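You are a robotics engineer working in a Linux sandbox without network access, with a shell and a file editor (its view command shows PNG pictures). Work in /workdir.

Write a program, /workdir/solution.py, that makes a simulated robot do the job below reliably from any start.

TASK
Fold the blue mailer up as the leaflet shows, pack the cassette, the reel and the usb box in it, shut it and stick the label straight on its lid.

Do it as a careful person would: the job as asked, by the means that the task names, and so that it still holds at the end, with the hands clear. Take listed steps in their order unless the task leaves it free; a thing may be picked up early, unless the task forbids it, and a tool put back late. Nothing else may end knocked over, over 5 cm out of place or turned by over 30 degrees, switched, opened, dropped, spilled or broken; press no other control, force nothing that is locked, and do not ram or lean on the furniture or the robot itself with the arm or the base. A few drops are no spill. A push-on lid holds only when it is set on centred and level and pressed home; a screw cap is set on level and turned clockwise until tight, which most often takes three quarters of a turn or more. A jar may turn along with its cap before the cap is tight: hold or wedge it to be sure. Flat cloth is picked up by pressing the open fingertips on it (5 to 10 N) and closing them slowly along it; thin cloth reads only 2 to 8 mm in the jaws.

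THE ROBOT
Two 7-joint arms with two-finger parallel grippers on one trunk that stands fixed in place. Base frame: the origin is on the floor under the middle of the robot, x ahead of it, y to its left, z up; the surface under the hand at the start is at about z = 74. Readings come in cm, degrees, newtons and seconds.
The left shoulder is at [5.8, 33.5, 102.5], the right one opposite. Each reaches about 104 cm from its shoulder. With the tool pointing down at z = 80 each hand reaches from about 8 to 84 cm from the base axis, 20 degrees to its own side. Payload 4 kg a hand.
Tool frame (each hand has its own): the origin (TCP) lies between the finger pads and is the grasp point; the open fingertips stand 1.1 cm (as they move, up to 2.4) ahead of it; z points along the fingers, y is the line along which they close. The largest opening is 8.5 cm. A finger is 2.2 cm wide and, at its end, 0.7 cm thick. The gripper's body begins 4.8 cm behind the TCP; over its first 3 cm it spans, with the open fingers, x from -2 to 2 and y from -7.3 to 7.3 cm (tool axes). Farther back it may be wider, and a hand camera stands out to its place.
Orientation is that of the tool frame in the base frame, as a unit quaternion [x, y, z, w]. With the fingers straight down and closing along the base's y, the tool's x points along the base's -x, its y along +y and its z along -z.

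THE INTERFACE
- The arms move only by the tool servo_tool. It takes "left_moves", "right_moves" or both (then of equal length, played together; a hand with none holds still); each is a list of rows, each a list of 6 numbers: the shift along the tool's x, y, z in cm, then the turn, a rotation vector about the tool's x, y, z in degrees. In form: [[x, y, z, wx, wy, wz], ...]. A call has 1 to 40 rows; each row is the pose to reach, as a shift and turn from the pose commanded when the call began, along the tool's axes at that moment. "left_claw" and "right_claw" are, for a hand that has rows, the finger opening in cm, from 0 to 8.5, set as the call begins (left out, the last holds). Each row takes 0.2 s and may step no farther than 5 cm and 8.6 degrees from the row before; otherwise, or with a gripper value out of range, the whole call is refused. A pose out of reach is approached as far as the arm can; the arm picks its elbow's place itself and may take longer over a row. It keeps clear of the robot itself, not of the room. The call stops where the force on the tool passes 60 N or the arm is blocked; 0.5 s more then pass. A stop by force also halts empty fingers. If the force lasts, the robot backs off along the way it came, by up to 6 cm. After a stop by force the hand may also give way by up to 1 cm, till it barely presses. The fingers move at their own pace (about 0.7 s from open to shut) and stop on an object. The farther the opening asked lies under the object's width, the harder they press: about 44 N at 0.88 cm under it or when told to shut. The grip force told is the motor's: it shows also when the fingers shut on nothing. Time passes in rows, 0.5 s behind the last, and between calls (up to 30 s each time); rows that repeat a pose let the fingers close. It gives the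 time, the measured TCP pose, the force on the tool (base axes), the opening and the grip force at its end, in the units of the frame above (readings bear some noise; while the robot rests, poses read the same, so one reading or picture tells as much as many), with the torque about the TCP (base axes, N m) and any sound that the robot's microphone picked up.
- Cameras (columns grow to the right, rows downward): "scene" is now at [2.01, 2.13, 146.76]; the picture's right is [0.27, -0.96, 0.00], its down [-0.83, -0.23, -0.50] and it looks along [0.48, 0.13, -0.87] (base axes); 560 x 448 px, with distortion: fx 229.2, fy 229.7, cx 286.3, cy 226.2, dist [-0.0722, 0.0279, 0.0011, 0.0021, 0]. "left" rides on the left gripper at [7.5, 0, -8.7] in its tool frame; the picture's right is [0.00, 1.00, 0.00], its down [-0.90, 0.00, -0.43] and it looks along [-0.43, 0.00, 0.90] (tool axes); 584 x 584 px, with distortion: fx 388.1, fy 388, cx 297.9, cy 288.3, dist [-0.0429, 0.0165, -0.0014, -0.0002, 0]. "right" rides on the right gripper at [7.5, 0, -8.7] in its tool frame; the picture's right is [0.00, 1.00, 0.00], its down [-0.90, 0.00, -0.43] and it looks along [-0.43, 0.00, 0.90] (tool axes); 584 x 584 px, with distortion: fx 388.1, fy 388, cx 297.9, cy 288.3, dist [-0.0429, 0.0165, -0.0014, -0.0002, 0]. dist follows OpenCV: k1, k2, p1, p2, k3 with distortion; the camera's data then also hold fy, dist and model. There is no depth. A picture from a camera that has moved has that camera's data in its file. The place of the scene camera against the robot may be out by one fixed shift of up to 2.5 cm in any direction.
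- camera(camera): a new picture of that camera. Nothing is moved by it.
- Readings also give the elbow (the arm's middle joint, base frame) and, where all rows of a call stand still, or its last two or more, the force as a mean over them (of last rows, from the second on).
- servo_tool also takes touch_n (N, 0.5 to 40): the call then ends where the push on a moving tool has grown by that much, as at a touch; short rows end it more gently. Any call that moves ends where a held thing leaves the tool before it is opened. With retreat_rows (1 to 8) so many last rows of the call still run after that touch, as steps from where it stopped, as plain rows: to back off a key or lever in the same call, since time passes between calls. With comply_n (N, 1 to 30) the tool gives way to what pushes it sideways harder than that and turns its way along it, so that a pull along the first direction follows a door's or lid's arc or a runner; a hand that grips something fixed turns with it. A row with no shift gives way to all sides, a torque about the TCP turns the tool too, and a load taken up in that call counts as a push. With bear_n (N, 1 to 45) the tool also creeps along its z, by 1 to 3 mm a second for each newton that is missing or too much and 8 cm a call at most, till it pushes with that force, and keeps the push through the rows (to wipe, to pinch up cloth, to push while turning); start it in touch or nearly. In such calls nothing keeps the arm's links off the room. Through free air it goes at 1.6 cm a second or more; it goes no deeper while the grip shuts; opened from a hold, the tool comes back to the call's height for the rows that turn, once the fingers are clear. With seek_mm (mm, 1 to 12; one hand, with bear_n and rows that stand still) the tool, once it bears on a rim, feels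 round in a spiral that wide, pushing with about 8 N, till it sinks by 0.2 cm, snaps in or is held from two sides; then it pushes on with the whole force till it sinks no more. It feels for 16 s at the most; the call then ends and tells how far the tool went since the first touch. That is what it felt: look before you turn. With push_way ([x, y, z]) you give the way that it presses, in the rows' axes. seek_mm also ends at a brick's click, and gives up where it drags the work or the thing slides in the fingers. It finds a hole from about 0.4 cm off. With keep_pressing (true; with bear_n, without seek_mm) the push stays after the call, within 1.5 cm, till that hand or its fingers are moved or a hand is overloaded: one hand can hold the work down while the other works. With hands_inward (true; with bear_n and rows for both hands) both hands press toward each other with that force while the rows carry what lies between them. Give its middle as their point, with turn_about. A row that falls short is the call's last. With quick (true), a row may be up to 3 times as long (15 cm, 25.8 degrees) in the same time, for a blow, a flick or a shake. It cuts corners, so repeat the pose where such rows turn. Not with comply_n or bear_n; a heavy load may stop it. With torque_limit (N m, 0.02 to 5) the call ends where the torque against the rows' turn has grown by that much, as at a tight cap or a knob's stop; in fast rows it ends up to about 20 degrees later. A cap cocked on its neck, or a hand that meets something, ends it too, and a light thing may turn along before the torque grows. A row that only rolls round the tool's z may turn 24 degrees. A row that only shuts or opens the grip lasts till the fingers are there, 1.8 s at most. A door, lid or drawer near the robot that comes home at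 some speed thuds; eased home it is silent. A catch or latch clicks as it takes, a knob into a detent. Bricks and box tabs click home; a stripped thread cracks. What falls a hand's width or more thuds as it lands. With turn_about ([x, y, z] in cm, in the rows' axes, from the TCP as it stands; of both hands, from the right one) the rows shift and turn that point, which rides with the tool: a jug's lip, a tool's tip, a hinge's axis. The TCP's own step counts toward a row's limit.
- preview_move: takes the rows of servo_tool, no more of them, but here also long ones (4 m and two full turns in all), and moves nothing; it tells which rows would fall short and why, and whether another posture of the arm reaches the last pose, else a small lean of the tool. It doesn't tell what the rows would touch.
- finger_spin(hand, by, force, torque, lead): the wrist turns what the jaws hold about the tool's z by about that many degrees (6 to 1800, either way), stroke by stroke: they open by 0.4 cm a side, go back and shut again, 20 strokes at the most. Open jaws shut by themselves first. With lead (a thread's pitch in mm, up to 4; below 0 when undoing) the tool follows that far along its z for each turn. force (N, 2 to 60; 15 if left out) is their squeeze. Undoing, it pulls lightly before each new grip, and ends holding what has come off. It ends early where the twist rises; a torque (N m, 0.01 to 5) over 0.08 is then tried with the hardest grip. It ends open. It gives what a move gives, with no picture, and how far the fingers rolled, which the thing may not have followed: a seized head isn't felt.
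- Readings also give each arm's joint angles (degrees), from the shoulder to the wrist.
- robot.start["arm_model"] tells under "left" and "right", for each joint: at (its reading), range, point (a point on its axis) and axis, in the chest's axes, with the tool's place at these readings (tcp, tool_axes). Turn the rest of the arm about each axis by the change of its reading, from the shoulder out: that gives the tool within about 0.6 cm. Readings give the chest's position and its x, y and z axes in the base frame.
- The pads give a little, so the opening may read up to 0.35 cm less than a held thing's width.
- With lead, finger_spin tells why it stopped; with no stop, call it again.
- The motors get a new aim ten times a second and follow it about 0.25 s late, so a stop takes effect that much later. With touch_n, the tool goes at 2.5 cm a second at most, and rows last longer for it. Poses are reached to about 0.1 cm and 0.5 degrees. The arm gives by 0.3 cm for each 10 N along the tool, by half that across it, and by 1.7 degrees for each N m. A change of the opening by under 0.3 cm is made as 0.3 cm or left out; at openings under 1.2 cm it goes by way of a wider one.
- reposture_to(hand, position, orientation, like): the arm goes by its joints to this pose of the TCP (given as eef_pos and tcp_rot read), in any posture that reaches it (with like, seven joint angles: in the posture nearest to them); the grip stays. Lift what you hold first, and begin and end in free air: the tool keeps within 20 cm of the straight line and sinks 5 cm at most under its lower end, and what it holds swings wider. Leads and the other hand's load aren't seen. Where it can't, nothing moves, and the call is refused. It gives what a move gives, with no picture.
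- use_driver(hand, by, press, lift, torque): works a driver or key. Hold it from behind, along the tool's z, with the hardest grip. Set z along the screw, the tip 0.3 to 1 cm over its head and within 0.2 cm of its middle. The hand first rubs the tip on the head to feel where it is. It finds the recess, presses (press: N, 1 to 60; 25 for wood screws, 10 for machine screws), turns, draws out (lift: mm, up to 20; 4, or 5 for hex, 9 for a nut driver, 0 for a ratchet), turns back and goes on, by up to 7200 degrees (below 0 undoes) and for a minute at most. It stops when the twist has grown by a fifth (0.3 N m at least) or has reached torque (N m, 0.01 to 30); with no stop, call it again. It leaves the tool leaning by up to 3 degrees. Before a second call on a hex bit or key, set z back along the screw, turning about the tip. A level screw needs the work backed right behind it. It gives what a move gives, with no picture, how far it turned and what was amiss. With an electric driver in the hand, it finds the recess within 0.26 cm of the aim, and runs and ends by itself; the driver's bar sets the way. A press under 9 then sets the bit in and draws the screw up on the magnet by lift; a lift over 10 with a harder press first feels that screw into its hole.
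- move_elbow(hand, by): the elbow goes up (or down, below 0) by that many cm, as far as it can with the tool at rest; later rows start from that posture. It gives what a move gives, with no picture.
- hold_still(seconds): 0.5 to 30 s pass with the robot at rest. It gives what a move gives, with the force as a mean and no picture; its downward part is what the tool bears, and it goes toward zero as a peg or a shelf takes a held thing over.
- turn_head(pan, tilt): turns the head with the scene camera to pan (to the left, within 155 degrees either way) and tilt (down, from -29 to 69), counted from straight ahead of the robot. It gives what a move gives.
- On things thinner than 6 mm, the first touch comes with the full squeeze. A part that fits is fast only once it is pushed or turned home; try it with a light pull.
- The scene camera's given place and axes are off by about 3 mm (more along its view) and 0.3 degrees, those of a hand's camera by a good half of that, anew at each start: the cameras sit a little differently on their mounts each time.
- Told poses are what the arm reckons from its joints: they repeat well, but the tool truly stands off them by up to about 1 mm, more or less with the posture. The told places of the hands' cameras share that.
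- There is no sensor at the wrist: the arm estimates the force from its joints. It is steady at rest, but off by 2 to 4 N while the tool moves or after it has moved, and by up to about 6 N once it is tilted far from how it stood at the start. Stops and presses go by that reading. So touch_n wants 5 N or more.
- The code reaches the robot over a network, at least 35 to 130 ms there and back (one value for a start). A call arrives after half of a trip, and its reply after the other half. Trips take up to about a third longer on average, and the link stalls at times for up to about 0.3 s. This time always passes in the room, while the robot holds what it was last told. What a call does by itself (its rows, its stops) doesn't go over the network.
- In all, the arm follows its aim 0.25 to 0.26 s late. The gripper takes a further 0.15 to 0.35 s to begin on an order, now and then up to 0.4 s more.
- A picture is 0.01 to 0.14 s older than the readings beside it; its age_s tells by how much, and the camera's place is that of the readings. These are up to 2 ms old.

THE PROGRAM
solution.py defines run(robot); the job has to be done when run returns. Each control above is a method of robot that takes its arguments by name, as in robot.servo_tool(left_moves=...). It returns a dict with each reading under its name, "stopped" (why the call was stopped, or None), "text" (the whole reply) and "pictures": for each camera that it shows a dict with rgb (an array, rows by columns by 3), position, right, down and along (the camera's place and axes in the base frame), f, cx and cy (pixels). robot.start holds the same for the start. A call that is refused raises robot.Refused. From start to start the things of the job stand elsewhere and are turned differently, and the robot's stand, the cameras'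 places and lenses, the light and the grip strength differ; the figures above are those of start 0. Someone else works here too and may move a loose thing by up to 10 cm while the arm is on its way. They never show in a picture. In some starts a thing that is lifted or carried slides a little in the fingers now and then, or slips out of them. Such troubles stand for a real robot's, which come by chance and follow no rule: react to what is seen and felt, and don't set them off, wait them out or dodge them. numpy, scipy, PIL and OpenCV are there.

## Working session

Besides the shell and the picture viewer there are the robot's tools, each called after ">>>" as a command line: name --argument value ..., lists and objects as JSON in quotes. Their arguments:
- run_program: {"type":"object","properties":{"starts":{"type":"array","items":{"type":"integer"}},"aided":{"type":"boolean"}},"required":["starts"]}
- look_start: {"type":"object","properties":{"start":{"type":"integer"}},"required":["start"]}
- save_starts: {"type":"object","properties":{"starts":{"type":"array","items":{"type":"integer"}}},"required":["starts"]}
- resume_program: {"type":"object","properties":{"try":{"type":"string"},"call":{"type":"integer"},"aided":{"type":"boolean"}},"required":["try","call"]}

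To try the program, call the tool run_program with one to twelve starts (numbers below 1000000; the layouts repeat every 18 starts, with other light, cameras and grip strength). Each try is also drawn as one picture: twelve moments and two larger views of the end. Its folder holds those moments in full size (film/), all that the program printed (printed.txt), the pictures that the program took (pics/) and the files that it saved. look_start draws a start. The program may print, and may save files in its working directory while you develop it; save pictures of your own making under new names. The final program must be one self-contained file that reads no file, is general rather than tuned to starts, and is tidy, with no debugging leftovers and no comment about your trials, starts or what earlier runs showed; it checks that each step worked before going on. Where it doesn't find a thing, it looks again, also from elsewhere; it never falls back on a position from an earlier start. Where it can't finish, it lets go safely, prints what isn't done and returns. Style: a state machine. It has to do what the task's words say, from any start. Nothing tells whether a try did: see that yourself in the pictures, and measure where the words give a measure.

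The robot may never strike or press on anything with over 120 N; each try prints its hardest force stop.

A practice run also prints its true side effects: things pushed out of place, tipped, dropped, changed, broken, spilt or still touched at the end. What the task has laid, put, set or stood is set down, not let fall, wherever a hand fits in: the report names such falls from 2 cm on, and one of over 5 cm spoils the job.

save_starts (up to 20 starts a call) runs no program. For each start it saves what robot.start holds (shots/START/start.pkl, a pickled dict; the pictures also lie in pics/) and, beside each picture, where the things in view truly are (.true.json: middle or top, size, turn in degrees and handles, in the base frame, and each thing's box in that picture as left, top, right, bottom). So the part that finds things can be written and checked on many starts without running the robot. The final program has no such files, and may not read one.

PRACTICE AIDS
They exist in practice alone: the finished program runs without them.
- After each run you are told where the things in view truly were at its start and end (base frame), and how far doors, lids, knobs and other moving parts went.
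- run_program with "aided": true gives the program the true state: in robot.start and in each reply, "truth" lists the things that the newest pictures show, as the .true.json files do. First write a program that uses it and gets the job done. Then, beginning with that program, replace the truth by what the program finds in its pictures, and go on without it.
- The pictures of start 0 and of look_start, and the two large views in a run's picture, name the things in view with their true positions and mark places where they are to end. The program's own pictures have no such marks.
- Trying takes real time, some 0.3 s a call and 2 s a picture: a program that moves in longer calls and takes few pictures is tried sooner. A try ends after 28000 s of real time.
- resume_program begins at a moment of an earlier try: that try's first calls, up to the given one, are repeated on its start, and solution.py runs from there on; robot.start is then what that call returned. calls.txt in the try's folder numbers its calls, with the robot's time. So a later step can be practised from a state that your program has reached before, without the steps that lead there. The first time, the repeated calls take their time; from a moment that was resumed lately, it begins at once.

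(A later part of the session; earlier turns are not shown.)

```bash
cd /workdir/src; cat job.py
```

```text
class Job:
    def __init__(self, robot):
        self.b = Hands(robot)
        self.M = true_box(self.b)

    def sync(self, **folds):
        self.M = true_box(self.b, self.M.folded({k.replace('_', ' '): v for k, v in folds.items()}))

    def hold(self, hand, x, y, R, force=22, brace=(0, 0), via=()):
        b, M = self.b, self.M
        b.go(hand, *via, M.tip_at(x, y, 0.9, R))
        on = M.tip_at(x, y, CARD, R)
        b.go(hand, on, b.pushing(hand, on, M.way(0, 0, -force / 2)), b.pushing(hand, on, M.way(*brace, -force)), rest=1)

    def let_go(self, hand, *via):
        p, R = self.b.pose(hand)
        self.b.go(hand, (p, R), (p + 1.5 * UP, R), *via)

    def pry(self, hand, edge, inward, R, force, angles):
        """edge(a): pose at the edge; pushes with the force, then follows."""
        b = self.b
        start = edge(0)
        b.go(hand, (start[0] - 1.5 * inward + 1.5 * UP, R), (start[0] - 1.0 * inward - 0.1 * UP, R))
        extra = b.softness(hand) @ (force * inward - 2 * UP)
        for _ in range(3):
            b.go(hand, (start[0] + extra, R), step=0.7, rest=1); show(b, 'pry')
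            short = force - (-b.load(hand) @ inward)
            if short < 2:
                break
            extra += b.softness(hand) @ ((short + 1) * inward)
        at = b.pose(hand)[0] - start[0]
        at[2] = 0
        b.go(hand, *[(edge(a)[0] + at + b.softness(hand) @ (force * inward), R) for a in angles], rest=4)
        return at

    def open_up(self):
        b, M = self.b, self.M
        far, near = M.tool(8, 0, 90), M.tool(0, 0)
        b.both([M.tip_at(-3.5, -14.2, 15, near), M.tip_at(-3.5, -14.2, 2, near)], [M.tip_at(16, 9, 24, far), M.tip_at(3, 9, 8, far)], (0, 0))
        self.hold('right', 3, 9, far, 26, (0, -4)); show(b, 'hold back')
        edge = lambda a: M.folded({'base': a}).edge_push('front', -3.5, -12.12, (1, 0), near, 0.05)
        at = self.pry('left', edge, M.way(0, 1), near, 12, (3, 8, 14, 20, 26, 31, 36, 42)); show(b, 'lift')
        R = M.tool(0, -30)
        arc = lambda a: self.M.folded({'front': a, 'back': 0}).edge_push('front', -3.5, -12.12, (1, 0), R, 2.0)
        b.go('left', M.tip_at(-3.5, -12, 12, near), M.tip_at(-3.5, -15, 11, near), M.tip_at(-3.5, -15, 4, R), M.tip_at(-3.5, -14, 0.2, R), arc(28), step=3); show(b, 'under')
        self.let_go('right', M.tip_at(3, 9, 4, far), M.tip_at(4, 0, 4, far))
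        self.hold('right', 4, 0, far); show(b, 'hold base')
        b.go('left', *map(arc, (35, 42, 50)), rest=2); show(b, 'front 50')
        self.sync(front=20, back=11)
        M = self.M
        b.go('left', arc(38), M.tip_at(-3.5, -16, 3, R), M.tip_at(-3.5, -14, 8, R), M.tip_at(-4, -3.3, 7, M.tool(-10, -41))); show(b, 'front free')

    def back_wall(self):
        b, M = self.b, self.M
        far, Rs = M.tool(8, 0, 90), M.tool(40, -5, 90)
        self.let_go('right', M.tip_at(4, 0, 4, far), M.tip_at(10, 10, 12, far), M.tip_at(13, 25.5, 12, Rs))
        self.hold('left', -4, -3.3, M.tool(-10, -41)); show(b, 'hold front')
        self.sync(); M = self.M

        def raise_lid(a):
            R = M.tool(ramp(a, (20, 70), (40, 50)), ramp(a, (30, 80), (-5, 16)), 90)
            return M.folded({'back': a, 'lid': 0, 'tuck': 0}).edge_push('tuck', 7.8, 24.8, (0, 1), R, 2.0)

        def push_lid(a, s):
            R = M.tool(ramp(a, (112, 140), (50, 15)), ramp(a, (90, 120, 140), (20, 8, 12)), 90)
            state = M.folded({'back': a, 'lid': -max(0, a - 128) * 1.1})
            return state.face_push('back', ramp(a, (112, 140), (6.5, 3.5)), 5.65 + s, R)
        b.go('right', M.tip_at(12, 25.5, 0.4, Rs), raise_lid(9)); show(b, 'under lid')
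        b.go('right', *map(raise_lid, (13, 19, 25, 31, 38, 45, 52, 59, 66, 73, 80))); show(b, 'lid 80')
        b.go('right', push_lid(86, 17), push_lid(90, 13), push_lid(94, 10)); show(b, 'low')
        b.go('right', push_lid(102, 9), push_lid(110, 7), push_lid(116, 5.6), *[push_lid(a, 5.4) for a in (124, 132)]); show(b, 'over 132')
        b.go('right', *[push_lid(a, 5.4) for a in (140, 148, 156, 165)]); show(b, 'over')
        b.wait(3); show(b, 'dwelt')
        b.go('right', push_lid(171, 5.4), push_lid(177, 5.4)); show(b, 'over more')
        for _ in range(3): b.wait(3); show(b, 'dwelt')
        p, R = push_lid(80, 9)
        b.go('right', push_lid(165, 5.4), push_lid(150, 5.4), push_lid(135, 5.4), push_lid(120, 5.4), push_lid(105, 6), push_lid(92, 7), (p, R), (p + M.way(3, 5, 2), R), (p + M.way(13, 6, 4), R)); show(b, 'released')
        self.sync(back=90, lid=-8)

    def front_wall(self):
        b, M = self.b, self.M
        R0 = M.tool(0, -18)
        b.go('right', M.tip_at(26, 2, 14, M.tool(15, 0, 90)), M.tip_at(24, -4, 14, M.tool(10, 0, 180)), M.tip_at(16, -8, 12, M.tool(5, 0)))
        Rh = M.tool(-16, -14)
        self.let_go('left', M.tip_at(-4, -2, 2, M.tool(-10, -41)), M.tip_at(-4.2, 2.4, 2, Rh))
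        self.hold('left', -4.2, 2.4, Rh, 25); show(b, 'hold')
        self.sync(); M = self.M

        def arc(a):
            return M.folded({'front': a}).edge_push('front', 6.3, -12.12, (1, 0), M.tool(ramp(a, (30, 90), (0, 10)), -ramp(a, (90, 125), (18, 5))), 1.4)
        b.go('right', M.tip_at(6, -14.5, 5, R0), M.tip_at(6, -14.5, 0.2, R0), arc(23), *map(arc, range(32, 163, 10)), arc(165)); show(b, 'front over')
        b.wait(3); show(b, 'dwelt')
        b.go('right', arc(171)); show(b, 'over more')
        for _ in range(2): b.wait(3); show(b, 'dwelt')
        b.go('right', *map(arc, (160, 150, 135, 115, 95, 75)), M.tip_at(6, -12, 8, M.tool(0, -5))); show(b, 'released')
        self.sync(front=90)

    def ears(self, hand):
        b, s = self.b, SIDE[hand]
        for wall, t in (('front', -1), ('back', 1)):
            M, ear = self.M, f'{hand} {wall} ear'

            def arc(a, gap=0):
                R = M.tool(s * ramp(a, (30, 90, 150), (45, 30, 22)), ramp(a, (-45, 0, 60, 150), (20, 8, -10, -14))) if t > 0 else M.tool(s * ramp(a, (0, 90), (8, 20)), ramp(a, (100, 150), (0, 6)))
                return M.folded({ear: a}).face_push(ear, s * ramp(a, (20, 60), (13.2, 12.8)), t * 8.4, R, gap)
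            p, R = arc(-45, 1.5)
            b.go(hand, (p + M.way(s * 6, 0, 6), R), (p + M.way(s * 3, 0, 0), R), (p, R), *map(arc, range(-39, 150, 13)), arc(154)); show(b, ear)
            b.wait(5); show(b, 'dwelt')
            b.go(hand, *map(arc, (140, 125, 105, 85, 70)), M.tip_at(s * 16, 0, 4, M.tool(s * 30, -5))); show(b, 'released')
            self.sync(**{ear: 89})

    def swap(self, hand):
        b, M, s = self.b, self.M, SIDE[hand]
        Rh = M.tool(s * 13, -1, -90 - 45 * s)
        self.let_go(other(hand), M.tip_at(-s * 3.5, 0, 10, M.tool(-s * 10, -3)), M.tip_at(-s * 20, -6, 12, M.tool(-s * 15, 0)))
        self.hold(hand, s * 3.0, 0.7, Rh, 22, via=[b.raised(hand, 12), M.tip_at(s * 4, -1, 10, Rh), M.tip_at(s * 3, 0.3, 4, Rh)]); show(b, 'swapped')
        self.sync()

    def square(self, hand):
        b, M, s = self.b, self.M, SIDE[hand]
        R = M.tool(s * 55, 22, 90)
        push = lambda a, gap=0: M.folded({'back': 81 + a / 3, 'lid': -21 + a}).face_push('lid', s * 6, 20, R, gap)
        b.go(hand, M.tip_at(s * 22, 0, 12, M.tool(s * 30, 0, -90 - 90 * s)), M.tip_at(s * 22, 8, 15, M.tool(s * 40, 10, 90)), M.tip_at(s * 19, 16, 14, R), push(0, 2)); show(b, 'behind')
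        for a in (10, 18, 26):
            b.go(hand, push(a), rest=1); show(b, f'push {a}')
        b.go(hand, push(15), push(0, 2), M.tip_at(s * 19, 16, 14, R), M.tip_at(s * 22, 8, 15, M.tool(s * 40, 10, 90)), M.tip_at(s * 22, -4, 14, M.tool(s * 20, 0, -90 - 90 * s))); show(b, 'back free')
        R = M.tool(s * 28, -4)
        push = lambda a, gap=0: M.folded({'front': a}).face_push('front', s * 7.6, -10.9, R, gap)
        b.go(hand, M.tip_at(s * 14, -9, 8, R), push(78, 1.5), push(85), push(93), rest=2); show(b, 'front')
        b.go(hand, push(80, 1.5), M.tip_at(s * 16, -8, 9, R)); show(b, 'front free')
        self.sync(front=90, back=90)

    def side_lift(self, hand):
        b, M, s = self.b, self.M, SIDE[hand]
        outer, top, inner = (f'{hand} {n}' for n in ('outer', 'top', 'inner'))
        state = lambda a, g: M.folded({outer: a, top: g / 2, inner: g / 2})
        R = M.tool(0, 0, 90 + 90 * s)
        b.go(hand, M.tip_at(s * 25, 0, 9, M.tool(0, 0)), M.tip_at(s * 25, 0, 3, R))
        edge = lambda g: state(0, g).edge_push(inner, s * 22.7, 0, (0, s), R, 0.05)
        self.pry(hand, edge, M.way(-s, 0), R, 11, (5, 12, 20, 28, 36, 44, 52)); show(b, 'lifted')
        b.go(hand, M.tip_at(s * 25, 0, 6, R)); show(b, 'free')
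        self.sync(**{top: 0, inner: 18}); M = self.M
        R = M.tool(s * 35, 0)
        up = lambda a, overlap=2.0: M.folded({outer: a, top: a / 6, inner: 18 + min(a / 2, 15)}).edge_push(inner, s * 22.7, 0, (0, s), M.tool(s * ramp(a, (10, 60), (35, 50)), 0), overlap)
        b.go(hand, M.tip_at(s * 25, 0, 5, R), M.tip_at(s * 24, 0, 0.25, R), up(0, 1.4)); show(b, 'under')
        b.go(hand, up(4, 1.5), up(9, 1.7), *map(up, (16, 24, 32))); show(b, 'up 32')
        b.go(hand, *map(up, (40, 48, 56, 64, 72)), rest=5); show(b, 'up 72')
        b.go(hand, up(55), up(38), M.tip_at(s * 22, 0, 7, M.tool(s * 55, 0))); show(b, 'free')
        self.sync(**{outer: 37, top: 3, inner: 19})

    def side_roll(self, hand):
        b, M, s = self.b, self.M, SIDE[hand]
        outer, top, inner = (f'{hand} {n}' for n in ('outer', 'top', 'inner'))
        state = lambda a, g: M.folded({outer: a, top: min(g / 2, 42), inner: g - min(g / 2, 42)})
        y0 = 2.2

        def push(a, g, gap=0):
            R = turn(M.way(0, 1), s * 55) @ M.tool(0, -10)
            y = np.sign(R[:, 1] @ M.way(-s, 0))
            return state(a, g).face_push(inner, s * 21.2, y0, R, gap, tip=vec(0, y * (3.6 + ramp(a + g, (120, 145), (0.7, 0))), tip_length(7.2)))

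        def pinch(g, h, tilt=0):
            S = state(90, g)
            o, i = S.point(s * (9.32 + h), 0, 0, outer), S.point(s * 21.2, 0, 0, inner)
            d = i - o
            lean = math.degrees(math.atan2(max(d[2], 0), d @ M.way(-s, 0))) if g < 150 else 0
            R = turn(M.way(0, 1), s * lean) @ M.tool(0, -tilt)
            w = abs(d @ R[:, 1])
            y = np.sign(R[:, 1] @ M.way(s, 0))
            return S.face_push(outer, s * (9.32 + h), y0, R, tip=vec(0, y * w / 2, tip_length(w))), w
        p, R = push(37, 22, 2)
        b.go(hand, (p + M.way(s * 2, 0, 2), R), claw=7.2, rest=3)
        b.go(hand, (p, R), push(37, 22), push(48, 30), push(60, 40)); show(b, 'push 60')
        b.go(hand, push(74, 48), push(87, 55)); show(b, 'push 87')
        for g, h, tilt in ((65, 4.2, 10), (80, 4.2, 10), (95, 4.2, 10), (110, 4.2, 10), (125, 4.0, 14), (140, 3.2, 22), (155, 2.7, 33), (168, 2.4, 33)):
            pose, w = pinch(g, h, tilt)
            b.go(hand, pose, claw=w, rest=1); show(b, f'g {g} w {w:.1f} {b.opening(hand)}')
            if g == 95:
                Rh = b.aim[other(hand)][1]
                self.let_go(other(hand), M.tip_at(-s * 5, 0, 10, Rh), M.tip_at(-s * 14, -3, 14, Rh)); show(b, 'holder off')
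        (p, R), _ = pinch(180, 2.2, 33)
        p += M.way(-s * 0.2, 0)
        b.go(hand, (p, R), claw=1.3, rest=3); show(b, f'w {b.opening(hand)}')
        at = lambda z, force: b.pushing(hand, (vec(p[0], p[1], TABLE + z), R), -force * UP)
        for k in range(3):
            b.go(hand, at(3.5, 8), at(3.45, 18), rest=2); show(b, f'down {b.pose(hand)[0][2]} {b.opening(hand)}')
            heard = 'click' in b.last['text']
            b.go(hand, b.aim[hand], claw=0, rest=4); show(b, f'squeeze {b.pose(hand)[0][2]} {b.opening(hand)}')
            heard |= 'click' in b.last['text']
            b.go(hand, at(3.45, 5), claw=1.6, rest=3); show(b, f'relax {b.pose(hand)[0][2]} {b.opening(hand)}')
            heard |= 'click' in b.last['text']
            b.go(hand, at(3.4, 15), at(3.28, 28), rest=4); show(b, f'home {b.pose(hand)[0][2]} {b.opening(hand)}')
            heard |= 'click' in b.last['text']
            if heard: break
        b.go(hand, (p, R), claw=2.5, rest=3); show(b, 'open')
        b.go(hand, (p - 8 * R[:, 2] + 2 * UP, R)); show(b, 'up')
        self.sync(**{outer: 90, top: 90, inner: 90})

    # ---- packing
    def pack(self, name, width, x, z, nudge=None):
        b, M = self.b, self.M
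        t = tr(b).get(name) or self.items[name]
        c, a = vec(*t['centre'][:2], TABLE), (t['yaw'] if name != 'reel' else 180)
        a = wrap(a, 170, 180)
        to = vec(5.8, -33.5, 0) - c * (1, 1, 0)
        lean = max(0, math.degrees(math.asin((np.linalg.norm(to) - 69) / 31)))
        R = tool(*(lean * unit(to)[:2]), a)
        at = lambda h: (c + h * UP - R @ corner(R, -UP, width) * (0, 0, 1) - R[:, 2] * tip_length(width) * (1, 1, 0), R)
        Rp = M.tool(0, -3)
        side = M.tip_at(23, -2, 12, Rp)
        b.go('right', side, at(12), at(3), claw=min(8.5, width + 1.8)); show(b, 'above ' + name)
        b.go('right', at(0.15), rest=1)
        b.go('right', at(0.15), claw=width - 0.3, rest=3); show(b, f'grip {b.opening("right")} {b.last["right_grip_force"]}')
        put = lambda h, x=x: (M.point(x, 0.35, h) - Rp[:, 2] * tip_length(width), Rp)
        b.go('right', at(4), at(12), side, put(10), put(z + 1.5)); show(b, f'over {b.opening("right")} {b.last["right_grip_force"]}')
        b.go('right', put(z + 0.2), rest=2, step=0.7); show(b, 'down')
        b.go('right', put(z + 0.2), claw=width + 0.7, rest=2); show(b, 'open')
        if nudge:
            b.go('right', put(3.2))
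            b.go('right', put(3.2, 1.2), put(3.2, 1.2), claw=0, rest=3)
            b.go('right', put(1.0, 1.2), put(1.0, nudge), put(1.0, nudge + 1), step=1.5); show(b, 'nudged')
        b.go('right', put(10, 1))
        show(b, 'packed'); self.sync()
        if 'truth' in b.last:
            F, o = self.M.frame()
            for n, t in tr(b).items():
                if n in ('reel', 'usb box', 'cassette'): print('   ', n, np.round((vec(*t['centre']) - o) @ F, 1), round(t['yaw'] - self.M.yaw), t.get('tilt'))

    def grip_wall(self, hand):
        b, M, s = self.b, self.M, SIDE[hand]
        R = M.tool(0, -14)
        at = lambda z: (M.point(s * 8.98, -2.4, z) - R[:, 2] * tip_length(1), R)
        b.go(hand, (at(10)[0] + M.way(s * 6, -3), R), at(9), claw=3.2)
        b.go(hand, at(3.2), rest=1)
        b.go(hand, at(3.2), claw=0.3, rest=3); show(b, f'wall gripped {b.opening(hand)}')
        self.sync()

    def leave_wall(self, hand):
        b, M, s = self.b, self.M, SIDE[hand]
        p, R = b.aim[hand]
        b.go(hand, (p, R), claw=3, rest=2)
        b.go(hand, (p - 6 * R[:, 2], R), (p - 6 * R[:, 2] + M.way(s * 14, -2, 2), R)); show(b, "wall left")

    def wing(self, hand, lid):
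        b, M, s = self.b, self.M.folded({'lid': lid}), SIDE[hand]
        wing = f'{hand} wing'
        P, o = M.frame('lid')
        out, up, front = s * P[:, 0], P[:, 1], P[:, 2]
        z = unit(-out * math.cos(math.radians(14)) - front * math.sin(math.radians(14))) * math.sin(math.radians(62)) - up * math.cos(math.radians(62))
        x = unit(up - (up @ z) * z)
        R = np.array([x, np.cross(z, x), z]).T
        y = np.sign(R[:, 1] @ front)

        def sweep(a, r, w, gap=0):
            S = M.folded({wing: a})
            n = R.T @ S.frame(wing)[0][:, 2]
            tip = vec(1.1 * np.clip(8 * n[0], -1, 1) * 0, y * (w / 2 + (0.7 if n[1] * y > 0 else 0)), tip_length(w))
            return S.face_push(wing, s * (8.18 + r), 18.2, R, gap + 1.1 * abs(n[0]), tip=tip)
        w = 5.6
        p, _ = sweep(0, 4.6, w, 2.5)
        b.go(hand, (p + 12 * out + 9 * front + 3 * UP, M.tool(s * 40, 0, 90 + 90 * s)), (p + 6 * out + UP, R), (p, R), claw=w); show(b, 'behind wing')
        b.go(hand, *[sweep(a, 4.6, w) for a in (0, 15, 30, 45)]); show(b, 'wing 45')
        b.go(hand, *[sweep(a, 4.4, w) for a in (60, 75, 90)]); show(b, 'wing 90')
        b.go(hand, *[sweep(a, 4.2, w) for a in (102, 114)]); show(b, 'wing 114')
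        b.go(hand, sweep(128, 3.8, 4), claw=4, rest=1); show(b, 'wing 128')
        b.go(hand, sweep(143, 3.4, 2.4), claw=2.4, rest=1); show(b, 'wing 143')
        b.go(hand, sweep(158, 3.2, 1.3), claw=1.3, rest=1); show(b, f'wing 158 {b.opening(hand)}')
        b.wait(6); show(b, 'dwelt')
        b.go(hand, sweep(143, 3.4, 2.4), claw=2.4)
        b.go(hand, sweep(128, 3.8, 4), claw=4)
        p, _ = sweep(90, 4.2, w)
        b.go(hand, sweep(110, 4.2, w), (p, R), (p + 5 * out, R), (p + 12 * out + 9 * front + 3 * UP, M.tool(s * 40, 0, 90 + 90 * s)), claw=w); show(b, 'wing free')
        self.sync(**{wing: 90})

    def tuck(self, hand, lid, most=110):
        b, M, s = self.b, self.M.folded({'lid': lid}), SIDE[hand]

        def pinch(a, out=0):
            P = M.folded({'tuck': a}).frame('tuck')[0]
            z = -s * P[:, 0] * math.cos(0.4) - P[:, 1] * math.sin(0.4)
            x = unit(P[:, 1] - (P[:, 1] @ z) * z)
            R = np.array([x, np.cross(z, x), z]).T
            return M.folded({'tuck': a}).point(s * 5.2, 25.3, CARD / 2, 'tuck') - (tip_length(0.3) + out) * z, R
        b.go(hand, M.tip_at(s * 18, 2, 18, M.tool(s * 40, 0, 90 + 90 * s)), pinch(0, 6), pinch(0), claw=3.5)
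        b.go(hand, pinch(0), claw=0, rest=3); show(b, f'tuck gripped {b.opening(hand)}')
        for a in (30, 60, 90, most):
            b.go(hand, *map(pinch, np.linspace(a - 20, a, 4))); show(b, f'tuck {a}')
        b.wait(5); show(b, 'dwelt')
        b.go(hand, *map(pinch, np.linspace(most, 68, 6))); show(b, 'tuck back')
        b.go(hand, pinch(68), claw=2.5, rest=3); show(b, 'tuck open')
        b.go(hand, pinch(68, 6)); show(b, 'tuck free')
        self.sync(tuck=66)

    def shut(self, hand, lid):
        b, M, s = self.b, self.M, SIDE[hand]
        w = 4.7

        def straddle(lid, tuck, lean, w=w, x=0, up=0):
            S = M.folded({'lid': lid, 'tuck': tuck})
            R = M.tool(0, -lean, 90 + 90 * s)
            crease = S.point(x, 23.06, CARD / 2, 'lid')
            back, fore = S.frame('lid')[0], S.frame('tuck')[0]
            across = R[:, 1] * np.sign(R[:, 1] @ M.way(0, -1))
            a0, b0 = crease - back[:, 2] * CARD / 2, crease - fore[:, 2] * CARD / 2
            (ra, rb), *_ = np.linalg.lstsq(np.array([back[:, 1], fore[:, 1]]).T, w * across - (b0 - a0), rcond=None)
            return a0 - ra * back[:, 1] + across * w / 2 - (tip_length(w) + up) * R[:, 2], R
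        p, R = straddle(lid - 3, 107, lid + 2, up=5.5)
        b.go(hand, (p + M.way(s * 14, -3, 2), M.tool(s * 15, 0, 90 + 90 * s)), (p, R), claw=w); show(b, 'above')
        for up in (3, 2, 1, 0):
            b.go(hand, straddle(lid - 3, 107, lid + 2, up=up), step=1); show(b, f'press {up}')
        lean = lambda a: ramp(a, (lid, 30, 60), (lid + 2, 8, 22))
        Rs = M.tool(-s * 38, 24, 90)
        stop = lambda gap, z=2.5: (M.point(0, 5.8 + gap, z) - Rs @ corner(Rs, M.way(0, -1)), Rs)
        for a in (-4, 5, 15, 25, 35, 45, 53, 58, 62, 66):
            if a == 45:
                b.go(other(hand), M.tip_at(-s * 22, 2, 10, M.tool(-s * 20, 5, -90 + 90 * s)), M.tip_at(-s * 18, 11, 8, Rs), stop(4, 5), stop(1.5), claw=0)
                b.go(other(hand), stop(-0.1), step=1, rest=1); show(b, 'stop set')
            b.go(hand, straddle(a - 4, ramp(a - 4, (35, 53), (107, 123)), lean(a - 4)), straddle(a, ramp(a, (35, 53), (107, 123)), lean(a))); show(b, f'lid {a}')

        def push(a, w=7.0):
            R = M.tool(0, -ramp(a, (65, 85), (22, 0)), 90 + 90 * s)
            y = np.sign(R[:, 1] @ M.way(0, 1))
            return M.folded({'lid': a}).face_push('lid', 0, 19.4, R, tip=vec(0, y * w / 2, tip_length(w)))
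        b.go(hand, push(66), claw=7, rest=2); show(b, 'wide')
        for a in (72, 80, 86, 90, 92):
            b.go(hand, push(a), rest=1); show(b, f'lid {a}')
        b.go(hand, b.pushing(hand, push(92), -10 * UP), rest=1); show(b, 'pressed')
        b.wait(6); show(b, 'dwelt')
        p, R = push(90)
        b.go(hand, (p + 5 * UP, R)); show(b, 'off')
        b.go(hand, (p + 8 * UP + M.way(s * 20, 0), R)); show(b, 'off')
        b.go(other(hand), stop(2), stop(5, 10), M.tip_at(-s * 20, 12, 12, Rs))
        b.wait(8); show(b, 'dwelt')
```

```bash
cd /workdir/src; cat d_sight.py e_table.py x_dev.py
```

```text
class View:
    """One picture, with its camera and the balls that stand for the arms at that moment."""

    def __init__(self, camera, picture, balls, trims):
        self.camera, self.balls, self.trims = camera, balls, trims
        self.rgb = cv2.GaussianBlur(picture['rgb'].astype(np.float32), (0, 0), 0.6)
        red, blue = self.rgb[..., 0], self.rgb[..., 2]
        self.blue = np.clip(((blue - red) / (blue + red + 25) - 0.15) / 0.2, 0, 1)
        self.told = vec(*picture['position'])
        self.axes = np.array([picture['right'], picture['down'], picture['along']], float).T
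        self.focal = vec(picture['f'], picture.get('fy', picture['f']))
        self.middle = vec(picture['cx'], picture['cy'])
        self.dist = picture.get('dist', [0] * 5)

    @property
    def eye(self):
        return self.told + self.axes @ self.trims[self.camera][:3]

    def rays(self, points):
        d = (points - self.eye) @ (self.axes @ turn(self.trims[self.camera][3:6], 1))
        return np.clip(d[..., :2] / np.maximum(d[..., 2:], 0.1), -2, 2)

    def pixels(self, points):
        x, y = np.moveaxis(self.rays(points), -1, 0)
        k1, k2, p1, p2, k3 = self.dist
        r = x * x + y * y
        bent = np.stack([x * k + 2 * p1 * x * y + p2 * (r + 2 * x * x), y * k + p1 * (r + 2 * y * y) + 2 * p2 * x * y], -1)
        return bent * self.focal + self.middle

    def shows(self, points):
        """Which points lie in the picture with no part of the robot before them."""
        uv = self.pixels(points)
        inside = ((uv > 5) & (uv < vec(*self.blue.shape[::-1]) - 6)).all(-1)
        if self.camera != 'scene':
            inside &= self.rays(points)[..., 1] < 0.06
        d, c = points - self.eye, self.balls[:, :3] - self.eye
        length = np.linalg.norm(d, axis=-1, keepdims=True)
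        along = d / length @ c.T
        nearest = np.clip(along, 0, length)
        return inside & ((c * c).sum(1) - 2 * along * nearest + nearest ** 2 > self.balls[:, 3] ** 2).all(-1)

    def plan(self, image, grid):
        """The image as it falls on these points."""
        return sample(image, self.pixels(grid))


def sample(image, uv):
    flat = uv.reshape(-1, uv.shape[-2], 2).astype(np.float32)
    parts = [cv2.remap(image, flat[k:k + 30000], None, cv2.INTER_LINEAR) for k in range(0, len(flat), 30000)]
    return np.concatenate(parts).reshape(uv.shape[:-1] + image.shape[2:])


def along_outline(outline, spacing):
    """Evenly spread points of a convex outline and the outward normals there."""
    points, normals = [], []
    for a, b in zip(outline, np.roll(outline, -1, 0)):
        n = max(1, round(np.linalg.norm(b - a) / spacing))
        normal = unit((b[1] - a[1], a[0] - b[0]))
        points += [a + (b - a) * (k + 0.5) / n for k in range(n)]
        normals += [normal * np.sign(normal @ (a - outline.mean(0)))] * n
    return np.array(points), np.array(normals)


def depth_in(outline, points):
    """How far points lie inside a convex outline (below 0: outside)."""
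    at, normals = along_outline(outline, 1e3)
    return ((at * normals).sum(1) - points[..., :2] @ normals.T).min(-1)


def mailer_edges():
    """Points along all the panels' borders: panel, place, outward normal, and the crease they lie on ('' for none)."""
    rows = []
    for k, (name, (_, _, _, outline)) in enumerate(PANELS.items()):
        for p, n in zip(*along_outline(outline, 0.8)):
            crease = ''
            for part, (parent, _, _, shape) in PANELS.items():
                if (parent == name or part == PANELS[name][0]) and depth_in(shape, p + 0.15 * n) > 0:
                    crease = part if parent == name else name
            rows.append((k, (*p, 0), (*n, 0), crease))
    return tuple(map(np.array, zip(*rows)))


EDGE_PANEL, EDGE_AT, EDGE_OUT, EDGE_CREASE = mailer_edges()


def covered(frames, eye, points, slack):
    """Whether a panel lies on the way from the eye to each point, at least this far before it."""
    hit = np.zeros(len(points), bool)
    length = np.linalg.norm(points - eye, axis=1)
    for (R, t), (_, _, _, outline) in zip(zip(*frames), PANELS.values()):
        a, d = (eye - t) @ R, (points - eye) @ R
        k = (CARD / 2 - a[2]) / np.where(abs(d[:, 2]) < 1e-6, 1e-6, d[:, 2])
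        hit |= (k > 0) & ((1 - k) * length > slack) & (depth_in(outline, a + k[:, None] * d) > -0.12)
    return hit


class Contour:
    """The edges of the mailer that a view should show."""

    def __init__(self, mailer, view):
        self.view = view
        frames = mailer.frames()
        R = frames[0][EDGE_PANEL]
        turned = lambda v: np.einsum('nij,nj->ni', R, v)
        middle = turned(EDGE_AT + (0, 0, CARD / 2)) + frames[1][EDGE_PANEL]
        sight = middle - view.eye
        reach = np.linalg.norm(sight, axis=1)
        tangent = turned(np.cross(UP, EDGE_OUT))
        across = np.cross(tangent, sight / reach[:, None])
        size = np.linalg.norm(across, axis=1)
        across *= (np.sign((across * turned(EDGE_OUT)).sum(1)) / np.maximum(size, 1e-6))[:, None]
        face = CARD / 2 * (1 + np.sign((across * R[:, :, 2]).sum(1)))
        points = middle + (face - CARD / 2)[:, None] * R[:, :, 2]
        bent = np.array([not c or abs(mailer.folds[c]) > 35 for c in EDGE_CREASE])
        rim = ~covered(frames, view.eye, points + 0.45 * across, -1e3)
        keep = (size > 0.25) & (bent | rim) & view.shows(points) & ~covered(frames, view.eye, points + 0.15 * across, 0.7)
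        self.panel, self.local = EDGE_PANEL[keep], (EDGE_AT + face[:, None] * UP)[keep]
        self.points, self.across, self.rim, self.size = points[keep], across[keep], rim[keep], size[keep]
        self.uv = view.pixels(self.points)
        step = (view.pixels(self.points + 0.1 * self.across) - self.uv) * 10
        line = view.pixels(self.points + 0.1 * tangent[keep]) - self.uv
        normal = line[:, ::-1] * (1, -1) / np.linalg.norm(line, axis=1, keepdims=True)
        scale = (step * normal).sum(1)
        self.normal, self.scale = normal * np.sign(scale)[:, None], abs(scale)

    def shifts(self, mailer):
        """How far, in cm across the line of sight, each edge point would move with the mailer standing so."""
        R, t = mailer.frames()
        uv = self.view.pixels(np.einsum('nij,nj->ni', R[self.panel], self.local) + t[self.panel])
        return ((uv - self.uv) * self.normal).sum(1) / self.scale + self.view.trims[self.view.camera][6]

    def measure(self, reach):
        """Where the picture has each edge, in cm outward, and how much that counts."""
        pitch = 0.12 if self.view.camera == 'scene' else 0.05
        n, side = round(reach / pitch), 5
        s = np.arange(-n - side, n + side + 1) * pitch
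        uv = self.uv[:, None] + s[:, None] * (self.normal * self.scale[:, None])[:, None]
        rgb, blue = sample(self.view.rgb, uv), sample(self.view.blue, uv)
        at = lambda a, k: a[:, side + k:a.shape[1] - side + k]
        slope = np.linalg.norm(rgb[:, 3:] - rgb[:, :-3], axis=2)
        before, here, after = (slope[:, side - 2 + k:side - 1 + k + 2 * n] + slope[:, side - 1 + k:side + k + 2 * n] for k in (-1, 0, 1))
        contrast = np.linalg.norm(at(rgb, 3) - at(rgb, -3), axis=2) / (np.maximum(at(rgb, 3), at(rgb, -3)).max(2) + 30)
        inner = np.maximum(at(blue, -side), at(blue, -3))
        worth = np.where(self.rim[:, None], 1 - at(blue, side), 0.4) * inner * np.clip(contrast / 0.3, 0, 1) ** 2
        worth *= (here >= before) & (here > after)
        places = s[side:-side] + pitch * np.clip((after - before) / (4 * here - 2 * before - 2 * after + 1e-6), -0.5, 0.5)
        best = (worth * np.exp(-0.5 * (places / (0.6 * reach)) ** 2)).argmax(1)
        rows = np.arange(len(best))
        return places[rows, best], worth[rows, best] * self.size


def fit_mailer(views, mailer, loose, spread=(1.0, 1.0, 3.0), calibrate=False):
    """Fits the mailer's place and the folds named in loose (name: spread) to the edges in the views.

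    With calibrate, the cameras' trims are fitted too. Returns the mailer and the share of its outline that was found."""
    trims = views[0].trims
    cameras = sorted({v.camera for v in views}) if calibrate else []
    first = np.concatenate([(mailer.x, mailer.y, mailer.yaw), [mailer.folds[n] for n in loose], np.zeros(7 * len(cameras))])
    sigma = np.concatenate([spread, list(loose.values()), *[TRIM_SPREAD[c] for c in cameras]])
    x = np.concatenate([first[:3 + len(loose)], *[trims[c] for c in cameras]])

    def state(x):
        trims.update(zip(cameras, x[3 + len(loose):].reshape(-1, 7)))
        return Mailer(*x[:3], {**mailer.folds, **dict(zip(loose, x[3:]))})
    for reach in (1.6, 1.2, 0.8, 0.6, 0.45, 0.35):
        contours = [Contour(state(x), v) for v in views]
        found, worth = map(np.concatenate, zip(*[c.measure(reach) for c in contours]))
        rim = np.concatenate([c.rim for c in contours])
        noise = np.concatenate([np.full(len(c.rim), 0.5 if c.view.camera == 'scene' else 0.3) for c in contours])
        shifts = lambda m: np.concatenate([c.shifts(m) for c in contours])
        now = shifts(state(x))
        J = np.array([(shifts(state(x + 0.01 * e)) - now) / 0.01 for e in np.eye(len(x))]).T
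        dx = np.zeros(len(x))
        for _ in range(5):
            miss = found - now - J @ dx
            w = worth * (rim | (reach < 1)) / noise ** 2 / (1 + (miss / (0.35 * reach)) ** 2)
            dx = np.linalg.solve(J.T * w @ J + np.diag(sigma ** -2.0), J.T @ (w * (found - now)) + (first - x) / sigma ** 2)
        x = x + dx
    return state(x), float(np.mean(((worth > 0.15) & (abs(miss) < 0.25))[rim])) if rim.any() else 0.0


def search_mailer(view, mailer, xs, ys, yaws, margin):
    """The place among these at which the mailer's outline best parts blue from not blue."""
    best = -np.inf, mailer
    shifts = np.stack(np.meshgrid(xs - mailer.x, ys - mailer.y, [0.0], indexing='ij'), -1).reshape(-1, 1, 3)
    for yaw in yaws:
        c = Contour(Mailer(mailer.x, mailer.y, yaw, mailer.folds), view)
        some = np.flatnonzero(c.rim)[::2]
        if len(some) > 10:
            inner, outer = (view.plan(view.blue, c.points[some] + k * c.across[some] + shifts) for k in (-margin, margin))
            score = (inner - outer).mean(1)
            if score.max() > best[0]:
                dx, dy, _ = shifts[score.argmax(), 0]
                best = score.max(), Mailer(mailer.x + dx, mailer.y + dy, yaw, mailer.folds)
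    return best[1]


TRIM_SPREAD = {'scene': (1.5, 1.5, 1.5, 0.3, 0.3, 0.3, 0.1), **{h: (0.17, 0.17, 0.25, 0.17, 0.17, 0.17, 0.03) for h in SIDE}}


CELL = 0.5
GRID = np.stack(np.meshgrid(np.arange(12, 102, CELL), np.arange(-68, 60, CELL), [TABLE], indexing='ij'), -1)[:, :, 0]


def disc(radius):
    n = 2 * round(radius / CELL) + 1
    return cv2.getStructuringElement(cv2.MORPH_ELLIPSE, (n, n))


def morph(mask, how, radius):
    return cv2.morphologyEx(mask.astype(np.uint8), how, disc(radius)) > 0


def footprint(mailer, points=GRID):
    """Which points of the table the flat blank covers."""
    R, t = mailer.frame()
    local = (points - t) @ R
    return np.any([depth_in(outline, local) > -0.3 for *_, outline in PANELS.values()], 0)


class Table:
    """The table's borders, the large things on it, and the spots where small things lie."""

    def __init__(self, view, mailer):
        tone, blue = np.log(view.plan(view.rgb, GRID) + 8), view.plan(view.blue, GRID) > 0.7
        blank = footprint(mailer)
        around = morph(blank, cv2.MORPH_DILATE, 5) & ~morph(blank, cv2.MORPH_DILATE, 1.5)
        green, light = tone @ (-1, 1, 0), tone[..., 1]
        paler, dim = np.median(green[around]) - green, np.median(light[around]) - light
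        gap = np.percentile(paler[(paler > 0.04) & (dim < 0.5) & ~blue], 25)
        bare = (paler < 0.6 * gap) & (dim < 0.9) & ~blue
        x, y = GRID[..., 0], GRID[..., 1]
        top = morph(bare, cv2.MORPH_OPEN, 1) | blank
        self.near = x[np.argmax(top[:, abs(y[0] - mailer.y) < 30].mean(1) > 0.5), 0] + 1
        self.right = y[0, np.argmax(top[(x[:, 0] > self.near) & (x[:, 0] < self.near + 40)].mean(0) > 0.5)] + 0.3
        fence = blue & ~blank & (dim > 0.3)
        self.far = x[np.argmax(fence[:, (y[0] > self.right + 2) & (y[0] < self.right + 40)].mean(1) > 0.6), 0]
        inside = (x > self.near + 1) & (x < self.far - 1.5) & (y > self.right + 0.5)
        taken = morph(inside & ~bare & ~(blank & blue), cv2.MORPH_OPEN, 0.5)
        taken = morph(morph(taken, cv2.MORPH_CLOSE, 1), cv2.MORPH_OPEN, 1)
        _, part, stats, _ = cv2.connectedComponentsWithStats(taken.astype(np.uint8))
        large = taken & ((stats[part, 4] * CELL ** 2 > 170) | (stats[part, 0] + stats[part, 2] == len(y[0])))
        self.things = GRID[large & ~morph(large, cv2.MORPH_ERODE, 0.5)][:, :2]
        mass = cv2.GaussianBlur((taken & ~large).astype(np.float32), (0, 0), 1.8 / CELL)
        self.spots = []
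        while mass.max() > 0.33 and len(self.spots) < 6:
            self.spots.append(GRID.reshape(-1, 3)[mass.argmax()])
            mass[np.linalg.norm(GRID - self.spots[-1], axis=2) < 5.5] = 0
        self.debug = bare, taken, large


def rectangle(length, width):
    return np.array([(-1, -1), (1, -1), (1, 1), (-1, 1)]) * (length / 2, width / 2)


ITEM_HEIGHT = 1.6
ITEMS = {'usb box': rectangle(8.0, 4.2), 'cassette': rectangle(7.4, 5.2),
         'reel': np.array([2.7 * heading(a)[:2] for a in range(0, 360, 20)])}
LABEL = rectangle(10.0, 9.1)
LABEL_HEIGHT = 7.5


def edge_map(view, patch, blur):
    """The edges that a view shows on a level patch: their doubled direction, with a length from 0 to 1."""
    soft = cv2.GaussianBlur(np.sqrt(view.plan(view.rgb, patch)), (0, 0), blur)
    gx, gy = (cv2.Sobel(soft, cv2.CV_32F, *d) * blur for d in ((1, 0), (0, 1)))
    form = np.stack([(gx * gx - gy * gy).sum(2), 2 * (gx * gy).sum(2)], -1)
    size = np.linalg.norm(form, axis=2, keepdims=True) + 1e-6
    seen = cv2.resize(view.shows(patch[::8, ::8]).astype(np.float32), soft.shape[:2])[..., None]
    peak = cv2.dilate(size, np.ones((5, 5), np.uint8))[..., None]
    return form / (peak + 6) * (peak / (peak + 100)) ** 0.25 * seen


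def fit_slab(views, outline, thickness, near, reach, yaws):
    """Where about this point of its top face a slab best lies on the views' edges: middle, turn and score."""
    at, out = (np.c_[a, np.zeros(len(a))] for a in along_outline(outline, 0.6))
    size = reach + 3 + np.linalg.norm(outline, axis=1).max()
    span = np.arange(-size, size, 0.1)
    patch = np.stack(np.meshgrid(span, span, [0.0]), -1)[:, :, 0] + near
    middle, yaw = np.zeros(3), 0
    for blur, half, step, turns in ((2.0, reach, 0.3, yaws), (1.0, 0.4, 0.1, range(-5, 6)), (1.0, 0.1, 0.033, np.arange(-1, 1.1, 0.25))):
        maps = [edge_map(view, patch, blur) for view in views]
        offsets = np.arange(-half, half + 1e-6, step)
        places = middle + np.stack(np.meshgrid(offsets, offsets, [0.0]), -1).reshape(-1, 3)
        best = []
        for a in yaw + np.asarray(turns, float):
            R, score = turn(UP, a), 0
            nx, ny, _ = (normals := out @ R.T).T
            for view, edges in zip(views, maps):
                read = lambda points: sample(edges, ((places[:, None] + points)[..., :2] + size) / 0.1)
                along = lambda e: np.maximum(e[..., 0] * (nx * nx - ny * ny) + e[..., 1] * 2 * nx * ny, 0)
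                top = at @ R.T
                back = (view.eye - near - middle - top) * thickness / (view.eye[2] - near[2] + thickness)
                rim = top + back * ((back * normals).sum(1, keepdims=True) > 0)
                score += (0.75 * along(read(rim)) + 0.25 * along(read(top)) - 0.5 * along(read(rim + (0.3 + 0.3 * blur) * normals))).mean(1)
            best.append((score.max() / len(views), a, score.argmax()))
        score, yaw, k = max(best)
        middle = places[k]
    return near + middle, yaw, float(score)


# ---- experiment helpers (truth based)
import time
NAMES = {'back wall': 'back', 'front wall': 'front', 'lid': 'lid', 'tuck flap': 'tuck'}
for _h in SIDE:
    NAMES.update({f'{_h} outer wall': f'{_h} outer', f'{_h} wall top': f'{_h} top', f'{_h} inner wall': f'{_h} inner',
                  f'{_h} back ear': f'{_h} back ear', f'{_h} front ear': f'{_h} front ear', f'{_h} lid wing': f'{_h} wing'})
PIV = {'back': (0, 5.65), 'front': (0, -5.65), 'left outer': (-9.32, 0), 'right outer': (9.32, 0)}
def tr(b):
    return {NAMES.get(t['name'].replace('blue mailer ', ''), t['name']): t for t in b.last['truth']}
def true_box(b, old=None):
    T = tr(b); m = T['blue mailer']
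    src = []; dst = []
    for n, q in PIV.items():
        if n in T: src.append(q); dst.append(T[n]['pivot'][:2])
    folds = dict(old.folds) if old else {}
    folds.update({n: t['now'] for n, t in T.items() if n in PANELS and 'now' in t})
    src.append((0, 0)); dst.append(m['centre'][:2])
    src = np.array(src, float); dst = np.array(dst, float)
    s = src - src.mean(0); d = dst - dst.mean(0); a0 = math.radians(m['yaw'])
    a = math.atan2((s[:, 0] * d[:, 1] - s[:, 1] * d[:, 0]).sum() + 60 * math.sin(a0), (s * d).sum() + 60 * math.cos(a0))
    c = dst.mean(0) - turn(UP, math.degrees(a))[:2, :2] @ src.mean(0)
    return Mailer(c[0], c[1], math.degrees(a), folds)
def short(n): return ''.join(w[0] for w in n.split()).upper() if ' ' in n else n
def show(b, tag):
    if 'truth' not in b.last: print(tag); return
    T = tr(b); m = T.get('blue mailer', {})
    s = ' '.join(f"{short(n)}={t['now']:.0f}" for n, t in sorted(T.items()) if 'now' in t and abs(t['now']) > 0.6 and (not ONLY or n in ONLY))
    f = ' '.join(f"{h[0]}F{np.round(b.force(h)).astype(int).tolist()}L{np.round(b.load(h)).astype(int).tolist()}".replace(' ', '') for h in SIDE)
    snd = [l for l in b.last['text'].split('\n') if 'sound' in l or 'heard' in l or 'short' in l or 'click' in l]
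    for h in SIDE: LOG.append((h, b.last[h + '_joint angles'], b.lag(h), b.force(h), b.last[h + '_torque']))
    M = true_box(b) if m else Mailer(0, 0, 0)
    print(f"{b.last.get('time_s', 0):.0f} {tag}: {s} | {M.x:.1f},{M.y:.1f},{M.yaw:.1f} t{m.get('tilt')} | {f} {snd or ''}")
LOG = []
def savelog():
    import pickle; pickle.dump(LOG, open('log.pkl', 'wb'))
def resync(b):
    for h in SIDE:
        F = b.force(h)
        if np.linalg.norm(F) > 9:
            b.aim[h] = b.aim[h][0] - b.softness(h) @ F, b.aim[h][1]
def free(b, hand):
    b.wait(0.5); b.aim[hand] = b.pose(hand)
ONLY = []
```

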